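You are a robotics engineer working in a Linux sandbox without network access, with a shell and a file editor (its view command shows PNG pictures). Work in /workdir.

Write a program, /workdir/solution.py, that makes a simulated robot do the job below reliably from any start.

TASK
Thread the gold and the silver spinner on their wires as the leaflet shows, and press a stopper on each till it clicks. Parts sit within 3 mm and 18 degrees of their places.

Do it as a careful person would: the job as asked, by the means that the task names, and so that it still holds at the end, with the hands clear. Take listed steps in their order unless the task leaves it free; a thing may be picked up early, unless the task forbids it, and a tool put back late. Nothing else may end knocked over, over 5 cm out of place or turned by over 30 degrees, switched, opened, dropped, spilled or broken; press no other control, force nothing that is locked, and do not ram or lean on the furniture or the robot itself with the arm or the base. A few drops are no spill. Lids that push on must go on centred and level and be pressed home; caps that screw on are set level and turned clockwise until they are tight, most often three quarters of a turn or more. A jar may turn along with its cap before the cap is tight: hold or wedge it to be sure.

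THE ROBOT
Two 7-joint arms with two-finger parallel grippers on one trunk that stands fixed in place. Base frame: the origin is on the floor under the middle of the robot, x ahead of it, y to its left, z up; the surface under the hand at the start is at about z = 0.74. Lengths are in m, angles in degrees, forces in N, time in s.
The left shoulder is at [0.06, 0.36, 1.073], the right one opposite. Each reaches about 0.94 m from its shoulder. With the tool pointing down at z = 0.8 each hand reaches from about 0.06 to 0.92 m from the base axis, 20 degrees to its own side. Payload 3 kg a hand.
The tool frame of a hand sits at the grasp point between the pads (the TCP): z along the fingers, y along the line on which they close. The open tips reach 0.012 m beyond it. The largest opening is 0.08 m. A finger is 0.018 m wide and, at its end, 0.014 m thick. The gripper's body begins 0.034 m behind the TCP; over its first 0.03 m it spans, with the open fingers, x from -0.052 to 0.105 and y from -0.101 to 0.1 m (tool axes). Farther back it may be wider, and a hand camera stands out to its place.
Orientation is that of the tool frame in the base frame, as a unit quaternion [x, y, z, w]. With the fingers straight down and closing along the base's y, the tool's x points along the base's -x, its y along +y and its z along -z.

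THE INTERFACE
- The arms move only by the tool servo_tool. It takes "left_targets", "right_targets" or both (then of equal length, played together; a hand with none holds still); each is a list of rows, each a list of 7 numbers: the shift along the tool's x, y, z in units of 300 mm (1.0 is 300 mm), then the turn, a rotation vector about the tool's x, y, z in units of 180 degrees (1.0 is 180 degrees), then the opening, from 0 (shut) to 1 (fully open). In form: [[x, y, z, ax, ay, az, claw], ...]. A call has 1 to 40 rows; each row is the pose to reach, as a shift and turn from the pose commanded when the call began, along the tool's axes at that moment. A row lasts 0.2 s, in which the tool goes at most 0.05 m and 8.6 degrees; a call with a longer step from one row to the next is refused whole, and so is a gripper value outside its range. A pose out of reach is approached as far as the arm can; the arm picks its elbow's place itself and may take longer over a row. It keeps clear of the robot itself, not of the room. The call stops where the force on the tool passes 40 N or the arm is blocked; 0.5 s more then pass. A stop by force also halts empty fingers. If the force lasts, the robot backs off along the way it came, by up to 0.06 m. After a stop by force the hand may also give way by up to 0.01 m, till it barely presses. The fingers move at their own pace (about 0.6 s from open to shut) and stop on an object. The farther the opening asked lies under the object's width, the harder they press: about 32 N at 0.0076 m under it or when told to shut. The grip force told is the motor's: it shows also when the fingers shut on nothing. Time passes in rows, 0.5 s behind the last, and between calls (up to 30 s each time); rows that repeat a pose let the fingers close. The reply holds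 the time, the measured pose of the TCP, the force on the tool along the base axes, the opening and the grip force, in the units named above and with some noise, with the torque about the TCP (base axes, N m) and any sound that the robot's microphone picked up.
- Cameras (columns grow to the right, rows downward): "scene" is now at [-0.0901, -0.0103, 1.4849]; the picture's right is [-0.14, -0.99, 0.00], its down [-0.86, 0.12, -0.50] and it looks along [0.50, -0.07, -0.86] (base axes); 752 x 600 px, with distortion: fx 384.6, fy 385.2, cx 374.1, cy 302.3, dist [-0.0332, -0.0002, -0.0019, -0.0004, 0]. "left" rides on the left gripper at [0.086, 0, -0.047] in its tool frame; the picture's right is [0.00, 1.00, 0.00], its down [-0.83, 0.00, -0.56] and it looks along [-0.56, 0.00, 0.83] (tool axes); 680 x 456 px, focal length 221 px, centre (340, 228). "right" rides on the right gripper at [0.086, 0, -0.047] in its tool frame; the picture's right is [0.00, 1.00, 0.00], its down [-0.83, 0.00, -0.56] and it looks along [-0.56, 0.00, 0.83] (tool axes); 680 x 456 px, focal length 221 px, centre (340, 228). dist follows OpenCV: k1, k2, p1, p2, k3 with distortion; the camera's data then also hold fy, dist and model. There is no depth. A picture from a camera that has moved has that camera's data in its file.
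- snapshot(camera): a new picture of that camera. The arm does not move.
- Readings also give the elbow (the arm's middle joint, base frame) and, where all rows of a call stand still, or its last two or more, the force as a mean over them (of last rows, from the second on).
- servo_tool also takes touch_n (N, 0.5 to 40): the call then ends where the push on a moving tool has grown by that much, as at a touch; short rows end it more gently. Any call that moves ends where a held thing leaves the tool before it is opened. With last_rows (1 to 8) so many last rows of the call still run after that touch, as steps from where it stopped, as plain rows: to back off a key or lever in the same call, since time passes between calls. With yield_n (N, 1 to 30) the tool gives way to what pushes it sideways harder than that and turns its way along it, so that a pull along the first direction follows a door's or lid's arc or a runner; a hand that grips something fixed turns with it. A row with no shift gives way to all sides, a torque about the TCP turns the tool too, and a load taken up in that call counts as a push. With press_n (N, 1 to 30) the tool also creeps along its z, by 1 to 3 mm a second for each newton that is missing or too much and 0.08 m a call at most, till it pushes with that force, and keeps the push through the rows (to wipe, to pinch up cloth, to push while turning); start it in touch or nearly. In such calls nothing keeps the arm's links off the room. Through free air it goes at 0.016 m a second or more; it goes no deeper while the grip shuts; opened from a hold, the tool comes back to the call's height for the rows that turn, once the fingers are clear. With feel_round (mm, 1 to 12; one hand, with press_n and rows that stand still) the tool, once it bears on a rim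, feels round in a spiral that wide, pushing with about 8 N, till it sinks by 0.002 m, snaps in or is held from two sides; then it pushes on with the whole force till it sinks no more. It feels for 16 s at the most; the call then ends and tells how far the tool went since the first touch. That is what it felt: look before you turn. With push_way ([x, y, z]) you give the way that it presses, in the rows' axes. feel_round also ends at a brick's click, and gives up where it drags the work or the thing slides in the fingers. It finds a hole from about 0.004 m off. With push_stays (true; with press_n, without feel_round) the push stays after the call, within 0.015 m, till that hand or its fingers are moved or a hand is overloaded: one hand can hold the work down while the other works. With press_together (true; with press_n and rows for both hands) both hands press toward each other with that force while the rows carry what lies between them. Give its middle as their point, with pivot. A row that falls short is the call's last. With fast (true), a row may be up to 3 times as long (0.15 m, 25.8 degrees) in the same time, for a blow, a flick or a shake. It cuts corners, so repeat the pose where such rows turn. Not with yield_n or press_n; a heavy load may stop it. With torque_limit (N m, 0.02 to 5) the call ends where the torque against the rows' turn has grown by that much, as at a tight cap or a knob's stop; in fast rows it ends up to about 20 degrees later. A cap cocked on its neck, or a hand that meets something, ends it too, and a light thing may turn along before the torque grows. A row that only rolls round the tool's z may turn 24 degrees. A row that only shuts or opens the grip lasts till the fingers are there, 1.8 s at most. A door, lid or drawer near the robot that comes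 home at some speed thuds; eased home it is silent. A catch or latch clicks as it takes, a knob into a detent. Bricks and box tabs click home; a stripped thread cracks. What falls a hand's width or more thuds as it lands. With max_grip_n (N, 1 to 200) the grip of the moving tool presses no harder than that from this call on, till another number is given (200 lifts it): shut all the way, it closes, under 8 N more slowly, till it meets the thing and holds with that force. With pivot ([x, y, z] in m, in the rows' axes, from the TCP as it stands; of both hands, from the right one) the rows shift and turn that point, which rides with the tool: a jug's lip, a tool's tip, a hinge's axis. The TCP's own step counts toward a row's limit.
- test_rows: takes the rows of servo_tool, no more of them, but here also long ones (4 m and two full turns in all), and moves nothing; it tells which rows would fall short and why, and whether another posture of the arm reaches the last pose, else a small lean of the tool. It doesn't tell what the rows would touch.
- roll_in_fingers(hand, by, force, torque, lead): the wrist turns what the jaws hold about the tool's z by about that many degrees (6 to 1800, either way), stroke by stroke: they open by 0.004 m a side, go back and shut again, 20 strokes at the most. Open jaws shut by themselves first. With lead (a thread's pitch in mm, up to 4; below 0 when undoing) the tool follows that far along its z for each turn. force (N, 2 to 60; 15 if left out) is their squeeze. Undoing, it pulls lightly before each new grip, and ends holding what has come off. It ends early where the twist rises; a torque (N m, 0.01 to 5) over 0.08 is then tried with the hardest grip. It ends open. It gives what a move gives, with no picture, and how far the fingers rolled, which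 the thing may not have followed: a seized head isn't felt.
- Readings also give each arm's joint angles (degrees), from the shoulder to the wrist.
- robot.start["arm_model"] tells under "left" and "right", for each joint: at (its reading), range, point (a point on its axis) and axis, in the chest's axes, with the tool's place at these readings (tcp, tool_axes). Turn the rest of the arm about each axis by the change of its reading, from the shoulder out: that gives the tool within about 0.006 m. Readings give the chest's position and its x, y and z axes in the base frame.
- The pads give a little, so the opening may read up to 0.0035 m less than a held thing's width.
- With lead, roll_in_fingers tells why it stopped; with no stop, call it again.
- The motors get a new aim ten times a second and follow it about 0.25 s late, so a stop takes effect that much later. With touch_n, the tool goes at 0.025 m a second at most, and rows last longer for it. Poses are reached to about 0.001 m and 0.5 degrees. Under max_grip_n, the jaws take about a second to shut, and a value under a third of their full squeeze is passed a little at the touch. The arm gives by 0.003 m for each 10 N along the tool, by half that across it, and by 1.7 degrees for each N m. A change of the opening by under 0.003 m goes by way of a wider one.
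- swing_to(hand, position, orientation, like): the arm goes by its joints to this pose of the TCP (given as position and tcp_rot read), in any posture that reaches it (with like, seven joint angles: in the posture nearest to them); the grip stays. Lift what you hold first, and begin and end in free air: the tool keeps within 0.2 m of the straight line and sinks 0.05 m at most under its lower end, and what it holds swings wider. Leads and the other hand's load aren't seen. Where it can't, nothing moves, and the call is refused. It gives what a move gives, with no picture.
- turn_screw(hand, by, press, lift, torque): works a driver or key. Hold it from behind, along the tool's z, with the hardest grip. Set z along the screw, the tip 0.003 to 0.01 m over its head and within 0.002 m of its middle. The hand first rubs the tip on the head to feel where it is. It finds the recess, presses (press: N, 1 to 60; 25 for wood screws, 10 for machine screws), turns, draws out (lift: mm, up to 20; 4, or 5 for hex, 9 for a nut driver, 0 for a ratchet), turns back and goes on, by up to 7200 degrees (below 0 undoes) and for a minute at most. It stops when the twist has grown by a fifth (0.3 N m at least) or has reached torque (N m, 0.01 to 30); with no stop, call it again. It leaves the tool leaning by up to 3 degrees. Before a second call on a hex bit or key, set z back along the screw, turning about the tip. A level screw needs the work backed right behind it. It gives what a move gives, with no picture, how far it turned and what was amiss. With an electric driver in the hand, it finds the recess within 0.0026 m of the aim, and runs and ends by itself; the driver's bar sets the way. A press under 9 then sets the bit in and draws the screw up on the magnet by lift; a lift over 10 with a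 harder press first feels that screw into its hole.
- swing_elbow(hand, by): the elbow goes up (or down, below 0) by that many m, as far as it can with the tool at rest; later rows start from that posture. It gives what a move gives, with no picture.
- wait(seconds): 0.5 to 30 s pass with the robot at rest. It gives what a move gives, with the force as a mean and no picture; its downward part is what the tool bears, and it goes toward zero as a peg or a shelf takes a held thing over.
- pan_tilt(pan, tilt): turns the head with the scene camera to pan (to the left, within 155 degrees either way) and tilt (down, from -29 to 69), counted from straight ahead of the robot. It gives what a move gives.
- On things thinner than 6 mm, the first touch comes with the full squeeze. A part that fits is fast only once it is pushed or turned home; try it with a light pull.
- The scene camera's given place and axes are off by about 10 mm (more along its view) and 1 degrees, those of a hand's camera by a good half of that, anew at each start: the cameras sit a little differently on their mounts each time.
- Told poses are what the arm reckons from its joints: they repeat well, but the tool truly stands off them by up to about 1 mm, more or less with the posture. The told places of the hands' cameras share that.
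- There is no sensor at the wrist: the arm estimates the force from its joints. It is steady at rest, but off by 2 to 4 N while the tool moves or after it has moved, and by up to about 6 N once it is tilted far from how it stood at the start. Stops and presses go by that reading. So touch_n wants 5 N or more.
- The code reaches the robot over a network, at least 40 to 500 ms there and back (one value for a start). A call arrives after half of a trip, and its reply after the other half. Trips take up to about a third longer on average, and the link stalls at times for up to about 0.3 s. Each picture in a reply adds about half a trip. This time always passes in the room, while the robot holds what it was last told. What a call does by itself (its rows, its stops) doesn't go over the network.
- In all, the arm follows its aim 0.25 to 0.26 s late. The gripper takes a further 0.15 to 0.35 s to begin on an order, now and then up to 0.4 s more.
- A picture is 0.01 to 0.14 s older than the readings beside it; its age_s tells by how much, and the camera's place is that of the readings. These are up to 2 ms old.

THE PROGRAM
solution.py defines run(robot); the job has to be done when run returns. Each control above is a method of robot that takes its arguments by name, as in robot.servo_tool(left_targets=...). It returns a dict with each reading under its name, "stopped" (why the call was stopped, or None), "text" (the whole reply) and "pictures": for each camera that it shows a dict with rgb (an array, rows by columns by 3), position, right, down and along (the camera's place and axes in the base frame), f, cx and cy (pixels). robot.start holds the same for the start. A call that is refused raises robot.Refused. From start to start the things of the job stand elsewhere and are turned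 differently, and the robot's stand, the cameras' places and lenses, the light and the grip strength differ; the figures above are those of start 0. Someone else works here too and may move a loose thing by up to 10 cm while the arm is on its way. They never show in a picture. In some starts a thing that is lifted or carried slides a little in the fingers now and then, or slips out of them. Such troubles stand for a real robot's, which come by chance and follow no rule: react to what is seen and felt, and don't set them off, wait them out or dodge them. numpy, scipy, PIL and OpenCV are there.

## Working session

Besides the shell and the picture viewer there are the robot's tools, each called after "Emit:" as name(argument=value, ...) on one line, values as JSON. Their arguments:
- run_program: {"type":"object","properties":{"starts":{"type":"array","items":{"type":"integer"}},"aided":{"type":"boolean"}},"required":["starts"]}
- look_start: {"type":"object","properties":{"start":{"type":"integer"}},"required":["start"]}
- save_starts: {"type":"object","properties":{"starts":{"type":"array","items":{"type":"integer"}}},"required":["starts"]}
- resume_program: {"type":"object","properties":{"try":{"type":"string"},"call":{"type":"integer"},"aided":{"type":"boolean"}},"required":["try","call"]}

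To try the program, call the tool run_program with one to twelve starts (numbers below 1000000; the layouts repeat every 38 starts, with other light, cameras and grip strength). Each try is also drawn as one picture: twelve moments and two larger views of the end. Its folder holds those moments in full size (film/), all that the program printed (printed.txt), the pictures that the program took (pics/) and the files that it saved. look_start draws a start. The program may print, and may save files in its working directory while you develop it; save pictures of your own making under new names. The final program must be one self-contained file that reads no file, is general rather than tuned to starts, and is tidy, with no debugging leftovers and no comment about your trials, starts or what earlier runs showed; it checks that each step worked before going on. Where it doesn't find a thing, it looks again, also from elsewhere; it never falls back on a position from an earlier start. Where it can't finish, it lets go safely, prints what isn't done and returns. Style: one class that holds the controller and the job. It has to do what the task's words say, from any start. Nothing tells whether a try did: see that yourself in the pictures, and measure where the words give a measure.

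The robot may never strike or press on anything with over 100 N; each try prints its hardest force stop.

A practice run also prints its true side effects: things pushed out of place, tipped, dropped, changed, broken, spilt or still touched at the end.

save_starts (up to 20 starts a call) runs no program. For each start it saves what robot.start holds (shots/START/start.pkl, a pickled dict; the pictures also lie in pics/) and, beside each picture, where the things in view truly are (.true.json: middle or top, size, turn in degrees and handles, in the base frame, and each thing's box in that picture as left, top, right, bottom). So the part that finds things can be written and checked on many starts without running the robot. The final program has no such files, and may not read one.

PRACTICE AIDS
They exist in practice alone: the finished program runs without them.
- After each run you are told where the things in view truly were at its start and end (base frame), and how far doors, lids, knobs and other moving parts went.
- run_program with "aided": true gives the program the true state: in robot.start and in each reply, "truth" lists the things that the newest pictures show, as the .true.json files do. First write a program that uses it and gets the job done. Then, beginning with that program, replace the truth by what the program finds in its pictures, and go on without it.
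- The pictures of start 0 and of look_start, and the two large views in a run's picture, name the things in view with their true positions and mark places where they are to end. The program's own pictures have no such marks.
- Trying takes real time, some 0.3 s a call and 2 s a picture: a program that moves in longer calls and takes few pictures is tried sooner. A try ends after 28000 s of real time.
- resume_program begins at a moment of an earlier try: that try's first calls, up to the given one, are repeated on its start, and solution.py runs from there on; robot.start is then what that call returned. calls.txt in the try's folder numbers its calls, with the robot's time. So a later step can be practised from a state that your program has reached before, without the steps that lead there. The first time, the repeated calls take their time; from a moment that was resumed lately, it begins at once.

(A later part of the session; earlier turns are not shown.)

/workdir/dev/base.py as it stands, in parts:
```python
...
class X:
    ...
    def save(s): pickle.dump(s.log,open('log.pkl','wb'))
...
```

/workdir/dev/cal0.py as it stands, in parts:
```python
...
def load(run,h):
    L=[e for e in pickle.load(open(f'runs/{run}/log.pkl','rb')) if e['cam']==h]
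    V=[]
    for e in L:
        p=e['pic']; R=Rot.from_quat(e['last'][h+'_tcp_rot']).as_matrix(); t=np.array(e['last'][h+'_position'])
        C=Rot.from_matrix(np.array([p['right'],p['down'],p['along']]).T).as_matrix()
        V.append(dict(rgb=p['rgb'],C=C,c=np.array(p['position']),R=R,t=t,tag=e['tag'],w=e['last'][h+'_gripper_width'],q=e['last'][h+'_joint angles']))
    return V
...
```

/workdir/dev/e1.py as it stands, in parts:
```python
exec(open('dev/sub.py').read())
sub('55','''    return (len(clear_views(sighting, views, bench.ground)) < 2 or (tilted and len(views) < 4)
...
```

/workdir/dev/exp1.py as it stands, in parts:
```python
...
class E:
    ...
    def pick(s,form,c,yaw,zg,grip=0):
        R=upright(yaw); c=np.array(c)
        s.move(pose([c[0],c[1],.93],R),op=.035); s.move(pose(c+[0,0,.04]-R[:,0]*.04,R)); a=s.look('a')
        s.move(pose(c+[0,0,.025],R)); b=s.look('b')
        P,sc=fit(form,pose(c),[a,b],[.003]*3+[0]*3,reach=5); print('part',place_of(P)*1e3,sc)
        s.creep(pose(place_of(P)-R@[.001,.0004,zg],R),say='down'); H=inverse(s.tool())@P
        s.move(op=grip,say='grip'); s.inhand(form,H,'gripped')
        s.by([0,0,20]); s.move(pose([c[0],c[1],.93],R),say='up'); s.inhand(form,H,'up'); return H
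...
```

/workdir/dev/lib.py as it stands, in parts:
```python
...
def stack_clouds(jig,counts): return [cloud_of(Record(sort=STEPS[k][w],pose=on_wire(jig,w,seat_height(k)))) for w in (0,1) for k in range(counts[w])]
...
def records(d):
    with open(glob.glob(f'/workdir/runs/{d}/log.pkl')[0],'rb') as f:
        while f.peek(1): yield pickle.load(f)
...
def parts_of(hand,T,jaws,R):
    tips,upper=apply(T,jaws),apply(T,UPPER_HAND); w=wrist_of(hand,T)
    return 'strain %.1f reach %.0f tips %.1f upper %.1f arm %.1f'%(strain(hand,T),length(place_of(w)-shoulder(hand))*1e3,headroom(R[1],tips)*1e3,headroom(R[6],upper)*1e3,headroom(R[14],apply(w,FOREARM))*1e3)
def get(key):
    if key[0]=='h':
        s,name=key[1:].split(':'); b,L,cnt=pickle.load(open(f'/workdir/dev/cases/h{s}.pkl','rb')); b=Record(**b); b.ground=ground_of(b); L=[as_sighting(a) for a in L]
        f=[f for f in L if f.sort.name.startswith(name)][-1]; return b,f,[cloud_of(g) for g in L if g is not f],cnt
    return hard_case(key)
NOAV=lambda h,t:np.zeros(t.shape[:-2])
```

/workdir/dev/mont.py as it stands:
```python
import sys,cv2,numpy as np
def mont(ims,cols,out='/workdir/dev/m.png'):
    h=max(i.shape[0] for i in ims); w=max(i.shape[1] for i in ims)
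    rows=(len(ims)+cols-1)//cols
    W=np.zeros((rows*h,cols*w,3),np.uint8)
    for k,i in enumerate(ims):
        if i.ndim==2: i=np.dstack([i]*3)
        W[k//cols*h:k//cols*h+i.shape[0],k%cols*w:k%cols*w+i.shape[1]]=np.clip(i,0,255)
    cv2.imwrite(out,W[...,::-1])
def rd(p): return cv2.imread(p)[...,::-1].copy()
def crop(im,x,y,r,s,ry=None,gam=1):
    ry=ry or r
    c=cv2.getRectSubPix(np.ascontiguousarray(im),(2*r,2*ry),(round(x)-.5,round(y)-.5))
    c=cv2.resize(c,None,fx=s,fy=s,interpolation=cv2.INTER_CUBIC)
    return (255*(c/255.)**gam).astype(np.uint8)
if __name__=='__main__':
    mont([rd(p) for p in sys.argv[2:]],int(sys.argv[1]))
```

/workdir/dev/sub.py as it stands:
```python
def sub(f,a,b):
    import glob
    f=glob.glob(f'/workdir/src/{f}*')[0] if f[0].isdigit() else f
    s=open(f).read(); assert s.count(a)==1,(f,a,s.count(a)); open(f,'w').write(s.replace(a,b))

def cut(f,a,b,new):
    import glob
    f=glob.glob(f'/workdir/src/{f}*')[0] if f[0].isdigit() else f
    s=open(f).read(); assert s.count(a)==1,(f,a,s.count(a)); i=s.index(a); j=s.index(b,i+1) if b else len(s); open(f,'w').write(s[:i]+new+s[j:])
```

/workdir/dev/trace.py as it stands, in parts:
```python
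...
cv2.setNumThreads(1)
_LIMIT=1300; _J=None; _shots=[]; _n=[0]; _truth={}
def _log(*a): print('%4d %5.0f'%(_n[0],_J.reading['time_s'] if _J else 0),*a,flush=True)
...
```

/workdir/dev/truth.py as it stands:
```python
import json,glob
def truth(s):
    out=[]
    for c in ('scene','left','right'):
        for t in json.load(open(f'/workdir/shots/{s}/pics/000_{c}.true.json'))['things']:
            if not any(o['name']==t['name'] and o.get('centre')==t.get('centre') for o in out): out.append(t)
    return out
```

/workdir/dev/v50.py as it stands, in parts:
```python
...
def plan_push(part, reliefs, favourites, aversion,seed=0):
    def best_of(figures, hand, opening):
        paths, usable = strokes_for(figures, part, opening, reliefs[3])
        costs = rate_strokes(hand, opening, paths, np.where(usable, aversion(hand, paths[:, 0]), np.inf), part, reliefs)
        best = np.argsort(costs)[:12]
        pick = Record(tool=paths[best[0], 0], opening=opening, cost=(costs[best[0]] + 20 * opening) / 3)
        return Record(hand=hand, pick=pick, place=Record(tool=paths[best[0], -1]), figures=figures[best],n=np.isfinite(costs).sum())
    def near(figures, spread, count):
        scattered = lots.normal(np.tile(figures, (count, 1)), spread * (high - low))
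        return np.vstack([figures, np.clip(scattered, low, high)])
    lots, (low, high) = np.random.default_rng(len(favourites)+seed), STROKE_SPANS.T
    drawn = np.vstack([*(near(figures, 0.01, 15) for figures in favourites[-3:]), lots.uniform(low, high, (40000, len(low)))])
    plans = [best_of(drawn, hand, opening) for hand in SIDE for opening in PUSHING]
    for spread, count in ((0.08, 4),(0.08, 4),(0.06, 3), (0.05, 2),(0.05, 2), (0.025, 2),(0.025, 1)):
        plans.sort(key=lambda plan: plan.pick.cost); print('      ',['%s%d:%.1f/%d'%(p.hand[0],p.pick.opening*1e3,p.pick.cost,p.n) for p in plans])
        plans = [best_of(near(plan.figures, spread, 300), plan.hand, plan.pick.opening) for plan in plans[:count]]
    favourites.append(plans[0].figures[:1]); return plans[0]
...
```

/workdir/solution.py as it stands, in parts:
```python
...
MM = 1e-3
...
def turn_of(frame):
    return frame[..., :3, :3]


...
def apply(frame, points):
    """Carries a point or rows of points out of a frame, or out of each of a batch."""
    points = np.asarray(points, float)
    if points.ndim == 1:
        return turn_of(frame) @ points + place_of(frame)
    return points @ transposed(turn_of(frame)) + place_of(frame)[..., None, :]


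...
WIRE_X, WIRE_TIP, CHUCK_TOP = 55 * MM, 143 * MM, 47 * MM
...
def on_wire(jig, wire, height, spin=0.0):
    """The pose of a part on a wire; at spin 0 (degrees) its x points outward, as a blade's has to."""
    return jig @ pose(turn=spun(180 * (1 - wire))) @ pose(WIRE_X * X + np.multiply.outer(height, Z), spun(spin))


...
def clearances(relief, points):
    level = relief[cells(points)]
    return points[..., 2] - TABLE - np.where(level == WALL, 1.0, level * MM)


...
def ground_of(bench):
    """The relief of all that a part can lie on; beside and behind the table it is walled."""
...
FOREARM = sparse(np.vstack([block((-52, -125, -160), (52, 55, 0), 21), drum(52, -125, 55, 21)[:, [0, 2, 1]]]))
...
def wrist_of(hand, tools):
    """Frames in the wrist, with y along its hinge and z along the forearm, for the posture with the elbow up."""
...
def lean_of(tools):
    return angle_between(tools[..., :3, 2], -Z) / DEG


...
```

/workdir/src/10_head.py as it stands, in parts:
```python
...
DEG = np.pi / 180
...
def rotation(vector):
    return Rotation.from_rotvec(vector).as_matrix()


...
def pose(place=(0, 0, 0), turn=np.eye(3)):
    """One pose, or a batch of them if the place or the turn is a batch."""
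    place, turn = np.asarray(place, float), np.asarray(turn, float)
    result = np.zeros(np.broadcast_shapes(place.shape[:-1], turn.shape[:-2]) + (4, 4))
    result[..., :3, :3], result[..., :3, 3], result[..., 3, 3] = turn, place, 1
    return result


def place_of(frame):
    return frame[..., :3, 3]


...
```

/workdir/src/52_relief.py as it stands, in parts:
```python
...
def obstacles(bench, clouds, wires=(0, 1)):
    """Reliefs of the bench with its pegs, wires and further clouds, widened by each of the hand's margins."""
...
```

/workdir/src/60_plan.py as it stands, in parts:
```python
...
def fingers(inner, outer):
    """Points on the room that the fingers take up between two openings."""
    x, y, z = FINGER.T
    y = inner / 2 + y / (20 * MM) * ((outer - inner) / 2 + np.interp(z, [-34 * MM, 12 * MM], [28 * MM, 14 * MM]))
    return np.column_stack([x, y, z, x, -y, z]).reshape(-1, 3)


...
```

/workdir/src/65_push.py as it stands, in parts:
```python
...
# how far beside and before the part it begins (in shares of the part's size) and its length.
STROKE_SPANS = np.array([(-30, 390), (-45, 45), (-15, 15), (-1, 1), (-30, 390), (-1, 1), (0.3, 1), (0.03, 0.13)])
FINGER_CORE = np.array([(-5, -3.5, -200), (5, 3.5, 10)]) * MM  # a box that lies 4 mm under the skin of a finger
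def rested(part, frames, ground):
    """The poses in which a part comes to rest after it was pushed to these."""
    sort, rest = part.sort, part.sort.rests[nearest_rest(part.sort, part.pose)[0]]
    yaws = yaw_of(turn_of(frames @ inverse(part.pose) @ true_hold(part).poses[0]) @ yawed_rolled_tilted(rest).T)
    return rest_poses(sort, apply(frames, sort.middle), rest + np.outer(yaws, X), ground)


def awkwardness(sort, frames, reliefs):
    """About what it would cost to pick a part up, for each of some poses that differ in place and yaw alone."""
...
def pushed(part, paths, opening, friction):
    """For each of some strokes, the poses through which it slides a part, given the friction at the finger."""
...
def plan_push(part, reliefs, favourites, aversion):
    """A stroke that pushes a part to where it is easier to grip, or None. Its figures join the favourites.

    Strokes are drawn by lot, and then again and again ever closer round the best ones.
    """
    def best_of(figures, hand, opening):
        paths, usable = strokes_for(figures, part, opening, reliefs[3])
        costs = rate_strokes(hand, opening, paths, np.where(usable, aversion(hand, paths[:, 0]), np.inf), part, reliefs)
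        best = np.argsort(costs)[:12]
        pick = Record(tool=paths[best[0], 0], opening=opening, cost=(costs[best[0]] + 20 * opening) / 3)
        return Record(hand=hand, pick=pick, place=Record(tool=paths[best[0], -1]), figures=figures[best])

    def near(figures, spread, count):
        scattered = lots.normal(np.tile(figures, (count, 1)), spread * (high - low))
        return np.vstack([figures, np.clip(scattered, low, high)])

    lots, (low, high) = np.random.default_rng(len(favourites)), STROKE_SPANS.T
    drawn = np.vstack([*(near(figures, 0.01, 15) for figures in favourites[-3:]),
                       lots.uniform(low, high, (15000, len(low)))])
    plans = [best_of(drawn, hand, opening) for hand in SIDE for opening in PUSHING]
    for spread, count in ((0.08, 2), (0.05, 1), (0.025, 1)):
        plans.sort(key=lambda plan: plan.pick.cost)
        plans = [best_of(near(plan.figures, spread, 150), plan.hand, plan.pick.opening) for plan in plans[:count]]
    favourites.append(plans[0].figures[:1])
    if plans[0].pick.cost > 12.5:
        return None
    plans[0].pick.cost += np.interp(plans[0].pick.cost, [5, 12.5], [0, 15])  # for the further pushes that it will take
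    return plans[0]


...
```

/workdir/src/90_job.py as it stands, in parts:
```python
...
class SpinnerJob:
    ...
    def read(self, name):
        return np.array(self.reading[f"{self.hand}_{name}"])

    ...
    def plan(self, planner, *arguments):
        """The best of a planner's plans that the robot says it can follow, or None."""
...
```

```bash
cd /workdir; export OMP_NUM_THREADS=1; cat > dev/e60.py <<'EOF'
exec(open('dev/sub.py').read())
sub('65',"(-45, 45), (-15, 15), (-1, 1)","(-45, 45), (-40, 40), (-1, 1)")
sub('65',"(15000, len(low))","(40000, len(low))")
sub('65',"""    for spread, count in ((0.08, 2), (0.05, 1), (0.025, 1)):
        plans.sort(key=lambda plan: plan.pick.cost)
        plans = [best_of(near(plan.figures, spread, 150), plan.hand, plan.pick.opening) for plan in plans[:count]]
    favourites.append(plans[0].figures[:1])
    if plans[0].pick.cost > 12.5:
""","""    for spread, count in ((0.08, 4), (0.08, 4), (0.06, 3), (0.05, 2), (0.05, 2), (0.025, 2), (0.025, 1)):
        plans.sort(key=lambda plan: plan.pick.cost)
        if plans[0].pick.cost < 2:
            break
        plans = [best_of(near(plan.figures, spread, 300), plan.hand, plan.pick.opening) for plan in plans[:count]]
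    favourites.append(plans[0].figures[:1])
    if plans[0].pick.cost > 13.5:
""")
sub('65',"    Strokes are drawn by lot, and then again and again ever closer round the best ones.","    Strokes are drawn by lot, and then again and again ever closer round the best ones, till one is good enough.")
EOF
python dev/e60.py; diff old/src_033/65_push.py src/65_push.py
cat > dev/v51.py <<'EOF'
exec(open('/workdir/dev/lib.py').read())
b,f,C,cnt=get(sys.argv[1]); R=obstacles(b,C+stack_clouds(b.jig,cnt)); fav=[np.zeros((1,8))]*int(sys.argv[2])
print('at first',place_of(f.pose)*1e3,awkwardness(f.sort,f.pose[None],R)[0])
for k in range(8):
    t0=time.time(); p=plan_push(f,R,fav,NOAV)
    if not p: print('none %.0fs'%(time.time()-t0),flush=True); continue
    print(p.hand,'%.1f'%p.pick.cost,p.pick.opening,p.figures[0],np.rint(place_of(p.place.tool-p.pick.tool)*1e3),'%.0fs'%(time.time()-t0))
    J=fingers(p.pick.opening,p.pick.opening)
    print('     ',parts_of(p.hand,p.pick.tool,J,R),'|',parts_of(p.hand,p.place.tool,J,R))
    f.pose=rested(f,pushed(f,np.array([[p.pick.tool,p.place.tool]]),p.pick.opening,.5)[:,-1],R[1])[0]; a=awkwardness(f.sort,f.pose[None],R)[0]
    print('  ->',place_of(f.pose)*1e3,np.arctan2(f.pose[1,0],f.pose[0,0])/DEG,a,flush=True)
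    if a<6: break
EOF
(timeout 560 python dev/v51.py 37:silver 0 > dev/o1.txt 2>&1 &) ; timeout 560 python dev/v51.py 37:silver 10; sleep 5; cat dev/o1.txt
```

```text
7c7
< STROKE_SPANS = np.array([(-30, 390), (-45, 45), (-15, 15), (-1, 1), (-30, 390), (-1, 1), (0.3, 1), (0.03, 0.13)])
---
> STROKE_SPANS = np.array([(-30, 390), (-45, 45), (-40, 40), (-1, 1), (-30, 390), (-1, 1), (0.3, 1), (0.03, 0.13)])
95c95
<     Strokes are drawn by lot, and then again and again ever closer round the best ones.
---
>     Strokes are drawn by lot, and then again and again ever closer round the best ones, till one is good enough.
110c110
<                        lots.uniform(low, high, (15000, len(low)))])
---
>                        lots.uniform(low, high, (40000, len(low)))])
112c112
<     for spread, count in ((0.08, 2), (0.05, 1), (0.025, 1)):
---
>     for spread, count in ((0.08, 4), (0.08, 4), (0.06, 3), (0.05, 2), (0.05, 2), (0.025, 2), (0.025, 1)):
114c114,116
<         plans = [best_of(near(plan.figures, spread, 150), plan.hand, plan.pick.opening) for plan in plans[:count]]
---
>         if plans[0].pick.cost < 2:
>             break
>         plans = [best_of(near(plan.figures, spread, 300), plan.hand, plan.pick.opening) for plan in plans[:count]]
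116c118
<     if plans[0].pick.cost > 12.5:
---
>     if plans[0].pick.cost > 13.5:
at first [859.38  -8.13 744.78] 5478.155673878971
right 28.3 0.006 [ -7.39 -12.5  -20.92   0.65 105.81   0.12   0.97   0.04] [-11.  39.   0.] 54s
      strain 1.8 reach 708 tips 1.6 upper 11.1 arm 25.5 | strain 2.6 reach 711 tips 1.6 upper 11.1 arm 7.7
  -> [860.07  -0.64 746.9 ] -162.94286362611584 4986.73672374094
right 28.2 0.006 [ -9.4  -10.1  -22.67   0.77 109.99   0.22   0.93   0.04] [-15.  41.   0.] 58s
      strain 3.5 reach 714 tips 1.6 upper 8.9 arm 27.6 | strain 3.7 reach 715 tips 1.6 upper 8.9 arm 12.4
  -> [857.93  10.8  746.9 ] -174.0842570533821 3282.8113122284985
left 23.1 0.078 [365.69 -16.99   2.39   0.87 247.52   0.15   0.71   0.04] [-15. -35.   0.] 46s
      strain 1.4 reach 706 tips 3.1 upper 14.8 arm 111.8 | strain 1.3 reach 705 tips 3.1 upper 27.8 arm 22.1
  -> [848.77 -11.1  746.9 ] -178.72195311544442 1440.0486250545537
left 5.0 0.078 [384.78 -13.03   4.77   0.76 232.36   0.1    0.67   0.08] [-47. -61.   0.] 49s
      strain 2.4 reach 710 tips 1.6 upper 20.8 arm 41.2 | strain 0.5 reach 694 tips 1.6 upper 10.5 arm 10.9
  -> [810.36 -63.33 746.9 ] 173.2344138798147 4.1572278842670185
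at first [859.38  -8.13 744.78] 5478.155673878971
right 28.2 0.006 [342.77  -5.69 -25.71   0.14 111.18   0.2    0.7    0.03] [-13.  32.   0.] 56s
      strain 3.3 reach 713 tips 1.6 upper 4.9 arm 30.3 | strain 3.1 reach 713 tips 1.6 upper 4.9 arm 12.4
  -> [859.27   2.84 746.9 ] -170.06371779765038 4233.099972787479
left 25.6 0.006 [379.41 -12.28  15.24   0.96 243.53   0.07   0.54   0.04] [-18. -37.   0.] 53s
      strain 4.4 reach 716 tips 1.6 upper 20.4 arm 32.2 | strain 3.6 reach 714 tips 1.6 upper 20.4 arm 7.9
  -> [843.93 -28.05 746.9 ] -171.90495779978662 834.902043981203
right 3.1 0.006 [-21.26  -5.58 -11.4   -0.52 121.34  -0.07   0.56   0.11] [-56.  91.   0.] 50s
      strain 3.4 reach 713 tips 1.6 upper 20.3 arm 28.7 | strain 0.7 reach 700 tips 1.6 upper 21.2 arm 8.4
  -> [785.41  60.9  746.9 ] -141.88909694586573 0.5994818562869506
```

```bash
cd /workdir; sed -i 's/_LIMIT=1300/_LIMIT=1900/' dev/trace.py; cat src/*.py dev/trace.py > solution.py
```

```text
(no output)
```

Emit:
run_program(starts=[42483,151], aided=true)

```text
start 42483: the program ran to its end; ended at 2209 s after 990 calls; force stops 0; side effects: none; picture: runs/034_start42483/film.png
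truly, at the start (base frame, m): spinner jig middle [0.646, -0.007, 0.811], turned -81.0 degrees; red bead middle [0.628, 0.167, 0.756], turned -148.0 degrees; brass spinner body middle [0.568, -0.061, 0.753], turned 9.0 degrees; yellow bead middle [0.648, 0.125, 0.746], turned 57.0 degrees; black bead middle [0.733, 0.187, 0.76], turned 90.0 degrees; gold spinner blade middle [0.781, 0.327, 0.75], turned 8.0 degrees; orange bead middle [0.663, 0.247, 0.76], turned 90.0 degrees; green bead middle [0.823, -0.115, 0.747], turned -106.0 degrees; nickel spinner body middle [0.544, -0.163, 0.753], turned 0.0 degrees; white bead middle [0.812, -0.251, 0.746], turned -95.0 degrees; blue bead middle [0.732, -0.194, 0.76], turned -101.0 degrees; silver spinner blade middle [0.84, -0.016, 0.744], turned -162.0 degrees; pink bead middle [0.652, -0.24, 0.76], turned -101.0 degrees; wire stopper middle [0.628, 0.291, 0.755], turned -49.0 degrees; wire stopper middle [0.733, 0.089, 0.746], turned 38.0 degrees; gold spinner board middle [0.688, 0.247, 0.769], turned -90.0 degrees
truly, at the end (base frame, m): spinner jig middle [0.653, -0.01, 0.811], turned -86.0 degrees; red bead middle [0.65, 0.045, 0.794], turned -154.0 degrees; brass spinner body middle [0.649, 0.045, 0.815], turned 9.0 degrees; yellow bead middle [0.649, 0.045, 0.834], turned 58.0 degrees; black bead middle [0.649, 0.045, 0.845], turned 81.0 degrees; gold spinner blade middle [0.649, 0.056, 0.84], turned 93.0 degrees; orange bead middle [0.649, 0.046, 0.867], turned 91.0 degrees; green bead middle [0.658, -0.065, 0.794], turned -111.0 degrees; nickel spinner body middle [0.657, -0.064, 0.815], turned 13.0 degrees; white bead middle [0.658, -0.064, 0.834], turned -105.0 degrees; blue bead middle [0.658, -0.064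, 0.845], turned -105.0 degrees; silver spinner blade middle [0.659, -0.076, 0.84], turned -83.0 degrees; pink bead middle [0.658, -0.065, 0.867], turned -103.0 degrees; wire stopper middle [0.649, 0.045, 0.881], turned -45.0 degrees; wire stopper middle [0.657, -0.065, 0.881], turned 44.0 degrees

start 151: the program ran to its end; ended at 2627 s after 1260 calls; force stops 0; side effects: none; picture: runs/034_start151/film.png
truly, at the start (base frame, m): spinner jig middle [0.646, -0.008, 0.811], turned -81.0 degrees; red bead middle [0.628, 0.167, 0.756], turned -148.0 degrees; brass spinner body middle [0.568, -0.061, 0.753], turned 9.0 degrees; yellow bead middle [0.648, 0.125, 0.746], turned 57.0 degrees; black bead middle [0.733, 0.187, 0.76], turned 90.0 degrees; gold spinner blade middle [0.781, 0.327, 0.75], turned 8.0 degrees; orange bead middle [0.663, 0.247, 0.76], turned 90.0 degrees; green bead middle [0.823, -0.115, 0.747], turned -106.0 degrees; nickel spinner body middle [0.544, -0.163, 0.753], turned 0.0 degrees; white bead middle [0.812, -0.251, 0.746], turned -95.0 degrees; blue bead middle [0.732, -0.195, 0.76], turned -101.0 degrees; silver spinner blade middle [0.84, -0.016, 0.744], turned -162.0 degrees; pink bead middle [0.652, -0.24, 0.76], turned -101.0 degrees; wire stopper middle [0.628, 0.291, 0.755], turned -49.0 degrees; wire stopper middle [0.733, 0.089, 0.746], turned 38.0 degrees; silver spinner board middle [0.676, -0.245, 0.769], turned -101.0 degrees
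truly, at the end (base frame, m): spinner jig middle [0.646, -0.007, 0.811], turned -81.0 degrees; red bead middle [0.637, 0.047, 0.794], turned -140.0 degrees; brass spinner body middle [0.638, 0.047, 0.815], turned 15.0 degrees; yellow bead middle [0.638, 0.047, 0.834], turned 65.0 degrees; black bead middle [0.638, 0.046, 0.845], turned 100.0 degrees; gold spinner blade middle [0.635, 0.058, 0.84], turned 101.0 degrees; orange bead middle [0.637, 0.047, 0.867], turned 58.0 degrees; green bead middle [0.654, -0.062, 0.794], turned -111.0 degrees; nickel spinner body middle [0.655, -0.062, 0.815], turned 0.0 degrees; white bead middle [0.654, -0.062, 0.834], turned -100.0 degrees; blue bead middle [0.655, -0.061, 0.845], turned -107.0 degrees; silver spinner blade middle [0.656, -0.073, 0.84], turned -81.0 degrees; pink bead middle [0.655, -0.062, 0.867], turned -98.0 degrees; wire stopper middle [0.637, 0.047, 0.881], turned -55.0 degrees; wire stopper middle [0.655, -0.062, 0.881], turned 45.0 degrees
```

```bash
cd /workdir; for s in 42483 151; do echo == $s; grep -E "=====|plan_push|Setback|choose_plan|END|  ! |can_reach|plan_shove|place_jig" runs/034_start$s/out.txt | awk '/===== silver blade/{f=1} f' | grep -v place_jig | cut -c1-170 | head -90; done
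```

```text
== 42483
 432   737 ===== silver blade
 432   737 plan_push r c80.4 o6 lean26 by [-12.9  53.2] -> [860.5  -5.3 746.2] t44 y-180 (57s)
 436   772 plan_shove NONE 
 436   772 choose_plan push 33.3 (58s)
 450   799 plan_push r c79.3 o6 lean26 by [-11.1  41.6] -> [860.1  -3.8 748. ] t41 y-177 (59s)
 452   799 plan_shove NONE 
 452   799 choose_plan push 32.9 (60s)
 461   849 plan_push r c78.2 o6 lean26 by [-11.1  41.6] -> [860.8  -4.8 747.8] t41 y-174 (45s)
 463   849 plan_shove NONE 
 463   849 choose_plan push 32.6 (47s)
 474   901 ===== silver blade
 485   919 plan_push l c79.3 o6 lean22 by [-14.4 -29.4] -> [849.8 -21.8 747.6] t40 y-162 (51s)
 489   955 plan_shove NONE 
 489   955 choose_plan push 34.9 (52s)
 503   983 plan_push l c79.0 o6 lean21 by [-21.6 -44.8] -> [844.8 -34.3 746.5] t40 y-161 (50s)
 505   983 plan_shove NONE 
 505   983 choose_plan push 34.8 (51s)
 516  1036 plan_push l c64.7 o6 lean19 by [-37.1 -73.2] -> [824.6 -65.2 746.4] t41 y-144 (50s)
 518  1036 plan_shove NONE 
 518  1036 choose_plan push 30.1 (50s)
 528  1084   ! row 17 (left hand): the arm was blocked None [808.7 -43.  760.7] [-1.2, -0.7, -0.8]
 532  1094 ===== silver blade
 548  1126 plan_push r c67.6 o78 lean38 by [-30.9  14.5] -> [837.1 -23.2 747.3] t39 y-157 (54s)
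 550  1126 plan_shove NONE 
 550  1126 choose_plan lay by the leaf 21.5 (55s)
 564  1179 plan_push r c62.0 o78 lean40 by [-43.    3.9] -> [826.1 -28.  747.1] t41 y-160 (64s)
 566  1179 plan_shove NONE 
 566  1179 choose_plan lay by the leaf 18.2 (65s)
 575  1226 plan_push r c61.1 o78 lean40 by [-42.8   6.2] -> [826.  -26.6 747.2] t41 y-159 (66s)
 577  1226 plan_shove NONE 
 577  1226 choose_plan lay by the leaf 17.9 (67s)
Setback: the silver blade is not in the fingers.
 583  1274 ===== silver blade
 594  1294 plan_push r c74.5 o78 lean36 by [-14.7  28.8] -> [850.9  -2.2 747.8] t40 y-160 (56s)
 596  1294 plan_shove NONE 
 596  1294 choose_plan push 35.3 (57s)
 609  1349 plan_push r c72.4 o78 lean34 by [-20.2  25.2] -> [849.9  -7.1 747.3] t41 y-162 (67s)
 611  1349 plan_shove NONE 
 611  1349 choose_plan push 34.6 (68s)
 619  1396 plan_push r c71.1 o78 lean34 by [-20.2  25.2] -> [849.9  -7.2 747.4] t41 y-162 (73s)
 621  1396 plan_shove NONE 
 621  1396 choose_plan push 34.2 (75s)
 633  1449 ===== silver blade
 646  1467 plan_push l c17.3 o6 lean20 by [-32.5 -66.7] -> [809.2 -53.5 747.6] t41 y-175 (64s)
 650  1535 plan_shove NONE 
 650  1535 choose_plan push 18.3 (66s)
 667  1569 plan_push l c11.0 o6 lean19 by [-44.7 -92.4] -> [798.4 -75.7 746. ] t41 y174 (57s)
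 671  1603 plan_shove NONE 
 671  1603 choose_plan push 16.2 (58s)
 684  1630 plan_push l c10.9 o6 lean19 by [-44.7 -92.4] -> [798.4 -75.7 746.1] t41 y174 (52s)
 688  1664 plan_shove NONE 
 688  1664 choose_plan push 16.1 (53s)
 701  1690 plan_push l c10.8 o6 lean19 by [-48.1 -94.7] -> [795.6 -77.7 746.1] t41 y175 (42s)
 705  1723 plan_shove NONE 
 705  1723 choose_plan push 16.1 (43s)
 717  1746   ! row 16 (left hand): F changed by as much as was asked None [815.5 -25.6 761.6] [-0.4, -0.7, 0.5]
 721  1758 ===== silver blade
 796  1894 ===== orange bead
 850  1985 ===== pink bead
 892  2054 ===== grey stopper
 929  2111   !  snap [649.  45. 888.] [-0.2, 1.3, 0.5]
 936  2123 ===== grey stopper
 972  2175   !  snap [656.7 -64.7 887.1] [-0.1, -2.0, 0.9]
 990  2209 END cpu 1342 [7, 7]
== 151
 422   564 ===== silver blade
 422   564 plan_push r c83.0 o6 lean26 by [-14.3  40.6] -> [858.1   1.  747.1] t41 y-172 (55s)
 426   598 plan_shove NONE 
 426   598 choose_plan push 34.2 (56s)
 440   618 plan_push r c82.4 o78 lean10 by [-18.4  25.8] -> [851.7   1.6 748. ] t36 y178 (54s)
 442   618 plan_shove NONE 
 442   618 choose_plan push 34.0 (55s)
 452   665 plan_push r c80.7 o78 lean9 by [-11.9  31.3] -> [855.7   6.9 747.6] t37 y178 (61s)
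 454   665 plan_shove NONE 
 454   665 choose_plan push 33.4 (62s)
 466   712 ===== silver blade
 477   727 plan_push l c78.3 o78 lean12 by [  4.3 -29.7] -> [857.6  -3.6 747.2] t42 y164 (41s)
 481   762 plan_shove NONE 
 481   762 choose_plan push 34.6 (42s)
 494   779 plan_push l c77.1 o78 lean13 by [  2.6 -29.9] -> [859.7  -2.4 746.3] t45 y165 (50s)
 496   779 plan_shove NONE 
 496   779 choose_plan push 34.2 (51s)
 504   820 plan_push l c75.9 o78 lean13 by [  2.6 -29.9] -> [859.7  -2.6 746.3] t45 y165 (52s)
 506   820 plan_shove NONE 
 506   820 choose_plan push 33.8 (53s)
 518   868 ===== silver blade
 530   887 plan_push l c84.7 o78 lean4 by [ -8.9 -28.6] -> [857.6 -14.4 746.8] t41 y-166 (52s)
 532   887 plan_shove NONE 
 532   887 choose_plan push 38.7 (53s)
 544   934 plan_push l c83.0 o78 lean8 by [-13.5 -27.5] -> [857.2 -13.5 746.9] t41 y-171 (54s)
 546   934 plan_shove NONE 
 546   934 choose_plan push 38.2 (55s)
 554   977 plan_push l c79.3 o78 lean12 by [-18.5 -32.2] -> [854.9 -17.6 746.7] t42 y-167 (58s)
 556   977 plan_shove NONE 
 556   977 choose_plan push 36.9 (59s)
 568  1024 ===== silver blade
 580  1045 plan_push r c83.2 o6 lean25 by [-5.4 31.8] -> [859.8 -10.6 746.9] t41 y-175 (66s)
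 584  1079 plan_shove NONE 
 584  1079 choose_plan push 40.2 (67s)
 598  1100 plan_push r c79.4 o6 lean24 by [-3.  31.1] -> [858.4  -6.3 748.3] t36 y-179 (68s)
 600  1100 plan_shove NONE 
 600  1100 choose_plan push 39.0 (69s)
 609  1145 plan_push r c78.0 o6 lean26 by [-9.5 31.8] -> [858.3  -8.9 747.6] t37 y-175 (58s)
 611  1145 plan_shove NONE 
 611  1145 choose_plan push 38.5 (59s)
 623  1192 ===== silver blade
 634  1207 plan_push r c81.5 o6 lean24 by [-6.7 34.2] -> [854.5   1.2 745.2] t39 y-172 (76s)
 636  1207 plan_shove NONE 
 636  1207 choose_plan push 41.7 (78s)
 650  1256 plan_push r c76.4 o6 lean23 by [-10.4  29.9] -> [854.   -1.5 746.2] t41 y-179 (71s)
 652  1256 plan_shove NONE 
 652  1256 choose_plan push 40.0 (72s)
 661  1302 plan_push r c74.4 o78 lean6 by [-10.8  28. ] -> [855.   -6.2 746. ] t41 y179 (68s)
 663  1302 plan_shove NONE 
 663  1302 choose_plan push 39.3 (69s)
 671  1343 plan_push r c72.7 o78 lean6 by [-13.7  29.3] -> [855.1  -5.7 746. ] t42 y175 (62s)
 673  1343 plan_shove NONE 
 673  1343 choose_plan push 38.7 (63s)
 685  1390 ===== silver blade
 696  1405 plan_push r c82.3 o78 lean9 by [-16.9  38.8] -> [853.1   7.7 747.5] t38 y162 (59s)
 698  1405 plan_shove NONE 
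 698  1405 choose_plan push 43.9 (59s)
 711  1452 plan_push r c82.9 o78 lean8 by [-13.9  30.8] -> [856.4   0.2 745.7] t41 y166 (49s)
 713  1452 plan_shove NONE 
 713  1452 choose_plan push 44.1 (50s)
 722  1494 plan_push r c81.9 o78 lean7 by [-13.7  30.5] -> [856.7   0.7 745.8] t41 y166 (46s)
 724  1494 plan_shove NONE 
 724  1494 choose_plan push 43.8 (47s)
 736  1541 ===== silver blade
 747  1556 plan_push l c78.3 o78 lean18 by [-11.  -30.2] -> [854.6 -14.5 745.7] t40 y166 (46s)
 751  1591 plan_shove NONE 
 751  1591 choose_plan push 44.6 (47s)
 765  1612 plan_push l c75.9 o78 lean18 by [-13.8 -33.2] -> [854.7 -15.6 746.5] t41 y169 (49s)
 767  1612 plan_shove NONE 
 767  1612 choose_plan push 43.8 (50s)
 777  1658 plan_push l c74.4 o78 lean19 by [-13.2 -33.3] -> [855.  -15.4 746.6] t41 y169 (58s)
 779  1658 plan_shove NONE 
 779  1658 choose_plan push 43.3 (59s)
 787  1698   ! row 3 (left hand): the arm was blocked (forearm on something out None [848.   87.  765.2] [0.4, -0.7, 1.2]
 789  1700   ! row 7 (left hand): the arm was blocked (forearm on something out None [844.1  73.7 776.5] [0.6, -0.3, -0.1]
 791  1703   ! row 5 (left hand): the arm was blocked (forearm on something out None [840.3  66.9 782.1] [0.8, -0.9, -1.7]
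 793  1708 ===== silver blade
 804  1722 plan_push l c74.4 o78 lean16 by [-14.7 -27.1] -> [854.  -15.1 747.3] t40 y175 (64s)
 806  1722 plan_shove NONE 
 806  1722 choose_plan push 45.3 (65s)
 820  1774 plan_push l c74.0 o78 lean18 by [-18.5 -25.2] -> [851.1 -14.1 746.6] t41 y176 (67s)
 822  1774 plan_shove NONE 
 822  1774 choose_plan push 45.2 (68s)
 832  1820 plan_push l c72.3 o78 lean18 by [-18.6 -23.5] -> [850.3 -13.9 746.6] t41 y176 (63s)
 834  1820 plan_shove NONE 
 834  1820 choose_plan push 44.6 (64s)
 846  1867 ===== silver blade
 857  1881 plan_push l c65.1 o78 lean12 by [-22.8 -45.2] -> [837.5 -43.2 747.7] t39 y176 (63s)
 859  1881 plan_shove NONE 
 859  1881 choose_plan push 44.2 (65s)
```

```bash
cd /workdir; cat src/*.py > solution.py; export OMP_NUM_THREADS=1; grep -E "=====|plan_push|Setback|choose_plan|END|  ! |can_reach" runs/034_start151/out.txt | awk '$1>=857 || /Setback/' | cut -c1-150 | tail -32; sed -n 784,793p runs/034_start151/calls.txt | cut -c1-260; cat > dev/v52.py <<'EOF'
exec(open('/workdir/dev/lib.py').read())
for run,n,pts in (('034_start151',787,[(848,87,765.2),(844.1,73.7,776.5),(840.3,66.9,782.1)]),('034_start42483',528,[(808.7,-43,760.7)])):
    k=[k for t,m,k in records(run) if t=='shot' and m<=n][-1]; b=Record(**k['bench']); b.ground=ground_of(b)
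    R=obstacles(b,stack_clouds(b.jig,[5,4])); print(run,k['hand'],place_of(k['tool'])*1e3,lean_of(k['tool']),[place_of(on_wire(b.jig,w,WIRE_TIP))*1e3 for w in (0,1)])
    for p in pts:
        T=pose(np.array(p)*MM,turn_of(k['tool'])); w=wrist_of(k['hand'],T); F=apply(w,FOREARM); c=clearances(R[14],F)
        print(parts_of(k['hand'],T,fingers(.078,.078),R),F[c.argmin()]*1e3,place_of(w)*1e3)
EOF
python dev/v52.py
```

```text
 857  1881 plan_push l c65.1 o78 lean12 by [-22.8 -45.2] -> [837.5 -43.2 747.7] t39 y176 (63s)
 859  1881 choose_plan push 44.2 (65s)
 873  1932 plan_push l c24.7 o78 lean12 by [-49.4 -65.9] -> [819. -59. 747.] t40 y-165 (62s)
 875  1932 choose_plan push 30.7 (63s)
 884  1977 plan_push l c21.3 o78 lean12 by [-47.7 -68.5] -> [819.4 -63.2 746.9] t40 y-171 (65s)
 886  1977 choose_plan push 29.6 (66s)
 898  2026 ===== silver blade
 909  2040 plan_push r c9.4 o6 lean12 by [-68.3  83. ] -> [758.   25.8 746.4] t44 y-73 (66s)
 913  2076 choose_plan push 27.6 (67s)
 925  2093 plan_push r c8.9 o6 lean11 by [-65.7 100.3] -> [774.5  48.4 745.2] t44 y-104 (63s)
 927  2093 choose_plan push 27.5 (64s)
 935  2136 plan_push r c7.2 o78 lean7 by [-59.4 111.2] -> [771.6  50.6 745.2] t45 y-64 (66s)
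 937  2136 choose_plan push 26.9 (67s)
 946  2179 plan_push r c6.9 o78 lean7 by [-61.9 107.9] -> [779.6  48.5 745.3] t45 y-78 (70s)
 948  2179 choose_plan push 26.8 (71s)
 958  2221   ! row 13 (right hand): F changed by as much as was asked None [802.8 -74.8 759.9] [0.4, 0.0, 3.7]
 960  2225   ! row 11 (right hand): F changed by as much as was asked None [781.1 -39.4 759.3] [0.1, -1.8, 1.6]
 962  2231 ===== silver blade
 975  2244 choose_plan lay by the leaf 11.9 
 989  2264 choose_plan lay by the leaf 11.4 
 999  2278 choose_plan lay by the leaf 11.7 
1010  2302 ===== silver blade
1065  2378 ===== orange bead
1121  2454 ===== pink bead
1163  2510 ===== grey stopper
1200  2554   !  snap [637.4  46.9 889.3] [2.0, 1.2, 2.7]
1207  2562 ===== grey stopper
1242  2600   !  snap [654.7 -61.6 887.3] [1.8, -1.7, 0.5]
1260  2627 END cpu 2372 [7, 7]
784 1695.6 s servo_tool
785 1696.8 s servo_tool
786 1698.0 s servo_tool
787 1699.1 s servo_tool
788 1700.2 s servo_tool
789 1702.1 s servo_tool
790 1703.3 s servo_tool
791 1704.8 s servo_tool
792 1706.0 s servo_tool
793 1707.8 s servo_tool
034_start151 left [839.5  86.  778.3] 17.605105020778893 [array([637.4 ,  46.65, 883.  ]), array([654.77, -61.97, 883.  ])]
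strain 1.4 reach 705 tips -2.3 upper 26.5 arm 110.6 [651.42  84.79 944.6 ] [709.55 119.3  939.5 ]
strain 1.3 reach 705 tips 17.0 upper 43.8 arm 66.1 [650.86  80.16 908.11] [706.38 107.6  951.08]
strain 1.0 reach 703 tips 25.7 upper 49.6 arm 59.1 [656.82  71.49 905.08] [703.01 101.71 956.84]
034_start42483 left [848.5  29.8 779.8] 20.94806415853503 [array([637.24,  47.3 , 883.  ]), array([654.81, -61.29, 883.  ])]
strain 2.8 reach 711 tips -9.3 upper 15.7 arm -3.6 [651.71  50.75 879.36] [676.25  37.74 923.59]
```

```bash
cd /workdir; ls runs/034_start151/film; awk '$1>=777 && $1<=793' runs/034_start151/out.txt | cut -c1-220; grep -rh "blocked" runs/03[0-3]*/out.txt runs/033*/printed.txt 2>/dev/null | cut -c1-200 | head -20
```

```text
00_0s.png
01_51s.png
02_129s.png
03_204s.png
04_316s.png
05_484s.png
06_917s.png
07_1135s.png
08_1446s.png
09_1804s.png
10_2239s.png
11_2627s.png
 777  1658 sight 0.56/0.49 b0.74 [859.3  -2.6 746.6] t41 y164 TRUE err [-0.5  0.5  0.2] t40 y162 
 777  1658 plan_carry NONE 
 777  1658 plan_carry NONE 
 777  1658 plan_carry NONE 
 777  1658 plan_carry NONE 
 777  1658 plan_carry NONE 
 777  1658 plan_carry NONE 
 777  1658 plan_push l c74.4 o78 lean19 by [-13.2 -33.3] -> [855.  -15.4 746.6] t41 y169 (58s)
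 779  1658 plan_carry NONE 
 779  1658 plan_shove NONE 
 779  1658 choose_plan push 43.3 (59s)
 787  1698   ! row 3 (left hand): the arm was blocked (forearm on something out None [848.   87.  765.2] [0.4, -0.7, 1.2]
 787  1699 creep True 765.0:0/0 765.0:0/0 765.2:0/0 765.5:-1/1 765.2:0/1
 789  1700   ! row 7 (left hand): the arm was blocked (forearm on something out None [844.1  73.7 776.5] [0.6, -0.3, -0.1]
 791  1703   ! row 5 (left hand): the arm was blocked (forearm on something out None [840.3  66.9 782.1] [0.8, -0.9, -1.7]
 793  1708 ===== silver blade
 405   683   ! row 4 (left hand): the arm was blocked None [817.5 -15.  781.1] [0.8, 2.8, 0.2]
Setback: the left hand didn't arrive (stopped in row 4 (left hand): the arm was blocked; the commanded pose is now the measured one).
Setback: the right hand was stopped on its way (stopped in row 6 (right hand): the arm was blocked (forearm on something outside); the commanded pose is now the measured one).
```

```bash
cd /workdir; cat > solution.py <<'EOF'
import pickle
def run(robot):
    r=robot.wait(seconds=.5); print(r['text'])
    robot.snapshot(camera='scene'); robot.snapshot(camera='right'); robot.snapshot(camera='left')
    pickle.dump({k:v for k,v in r.items() if k!='pictures'},open('r.pkl','wb'))
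EOF
```

```text
(no output)
```

Emit:
resume_program(try="034_start151", call=787)

```text
start 151: the program ran to its end; ended at 1701 s after 4 calls; force stops 0; side effects: spin jig is still touched; picture: runs/035_start151/film.png
truly, at the start (base frame, m): spinner jig middle [0.646, -0.008, 0.811], turned -81.0 degrees; red bead middle [0.628, 0.167, 0.756], turned -148.0 degrees; brass spinner body middle [0.568, -0.061, 0.753], turned 9.0 degrees; yellow bead middle [0.648, 0.125, 0.746], turned 57.0 degrees; black bead middle [0.733, 0.187, 0.76], turned 90.0 degrees; gold spinner blade middle [0.781, 0.327, 0.75], turned 8.0 degrees; orange bead middle [0.663, 0.247, 0.76], turned 90.0 degrees; green bead middle [0.823, -0.115, 0.747], turned -106.0 degrees; nickel spinner body middle [0.544, -0.163, 0.753], turned 0.0 degrees; white bead middle [0.812, -0.251, 0.746], turned -95.0 degrees; blue bead middle [0.732, -0.195, 0.76], turned -101.0 degrees; silver spinner blade middle [0.84, -0.016, 0.744], turned -162.0 degrees; pink bead middle [0.652, -0.24, 0.76], turned -101.0 degrees; wire stopper middle [0.628, 0.291, 0.755], turned -49.0 degrees; wire stopper middle [0.733, 0.089, 0.746], turned 38.0 degrees; silver spinner board middle [0.676, -0.245, 0.769], turned -101.0 degrees
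truly, at the end (base frame, m): spinner jig middle [0.646, -0.008, 0.811], turned -81.0 degrees; red bead middle [0.638, 0.047, 0.794], turned -142.0 degrees; brass spinner body middle [0.637, 0.047, 0.815], turned 13.0 degrees; yellow bead middle [0.637, 0.047, 0.834], turned 63.0 degrees; gold spinner blade middle [0.636, 0.057, 0.84], turned 100.0 degrees; green bead middle [0.654, -0.062, 0.794], turned -111.0 degrees; nickel spinner body middle [0.654, -0.062, 0.815], turned 0.0 degrees; white bead middle [0.655, -0.062, 0.834], turned -100.0 degrees; silver spinner blade middle [0.841, 0.003, 0.744], turned 162.0 degrees; wire stopper middle [0.628, 0.291, 0.755], turned -49.0 degrees; wire stopper middle [0.733, 0.089, 0.746], turned 38.0 degrees; spinner leaflet middle [0.96, 0.027, 0.873], turned -89.0 degrees; gold spinner board middle [0.688, 0.247, 0.769], turned -90.0 degrees; silver spinner board middle [0.676, -0.245, 0.769], turned -101.0 degrees
time_s: 1700.1
left_position: [0.8484, 0.0872, 0.765]
left_tcp_rot: [-0.067, 0.983, -0.016, 0.17]
left_wrist_force: [0.5, -0.4, 1.0]
left_mean force: [0.5, -0.41, 1.01]
left_wrist_torque: [-0.09, -0.03, 0.07]
left_gripper_width: 0.078
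left_finger_force: 0.1
left_joint angles: [16.2, 72.3, 6.3, 53.7, -19.0, 36.5, 38.5]
left_elbow: [0.3708, 0.261, 1.091]
right_position: [0.3601, -0.3599, 1.17]
right_tcp_rot: [-0.002, 1.0, -0.001, -0.001]
right_wrist_force: [0.7, -1.5, 0.2]
right_mean force: [0.78, -1.51, 0.29]
right_wrist_torque: [0.04, -0.03, 0.21]
right_gripper_width: 0.05
right_finger_force: 0.0
right_joint angles: [-0.3, -47.9, 0.2, 145.5, 0.1, 82.5, -0.3]
right_elbow: [-0.119, -0.3591, 1.3459]
the left forearm leant on something, up to 5 N
chest position: [0.0003, 0.0001, 1.0729]
chest axes: [[1.0, 0.0, 0.0], [0.0, 1.0, -0.0001], [0.0, 0.0001, 1.0]]
head pan, tilt: [-1.4, 43.0]
stops so far: 1
```

```bash
cd /workdir; cat src/*.py > solution.py; ls runs/035_start151/pics; python - <<'EOF'
from PIL import Image
import glob
P=sorted(glob.glob('/workdir/runs/035_start151/pics/*.png'))
sc=[p for p in P if 'scene' in p][-1]; r=[p for p in P if 'right' in p][-1]
a=Image.open(sc).crop((200,200,500,420)).resize((900,660),Image.LANCZOS); b=Image.open(r)
m=Image.new('RGB',(1580,660)); m.paste(a,(0,0)); m.paste(b,(900,0)); m.save('/workdir/dev/m.png')
EOF
cat > dev/v53.py <<'EOF'
exec(open('/workdir/dev/lib.py').read())
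r=pickle.load(open('runs/035_start151/r.pkl','rb')); print([k for k in r if not k.startswith(('left','right'))])
M=pickle.load(open('shots/0/start.pkl','rb'))['arm_model']['left']; print(M if not isinstance(M,dict) else M.keys())
T=pose(r['left_position'],Rotation.from_quat(r['left_tcp_rot']).as_matrix()); w=wrist_of('left',T); print(w)
J=M['joints']; A=np.eye(4)
for j,q in zip(J,r['left_joint angles']):
    p=np.array(j['point']); print((apply(A,p)+r['chest position'])*1e3,turn_of(A)@j['axis'])
    A=A@pose(p,rotation(np.array(j['axis'])*(q-j['at'])*DEG))@pose(-p)
EOF
python dev/v53.py
```

```text
850_scene.json
850_scene.png
851_right.json
851_right.png
852_left.json
852_left.png
['stopped', 'text', 'time_s', 'the left forearm leant on something, up to 5 N', 'chest position', 'chest axes', 'head pan, tilt', 'stops so far']
dict_keys(['at', 'range', 'point', 'axis', 'slides', 'tcp', 'tool_axes'])
[[ 0.5  -0.39  0.76  0.7 ]
 [-0.33 -0.91 -0.28  0.12]
 [ 0.8  -0.13 -0.59  0.93]
 [ 0.    0.    0.    1.  ]]Traceback (most recent call last):
  File "/workdir/dev/v53.py", line 5, in <module>
    J=M['joints']; A=np.eye(4)
      ~^^^^^^^^^^
KeyError: 'joints'
```

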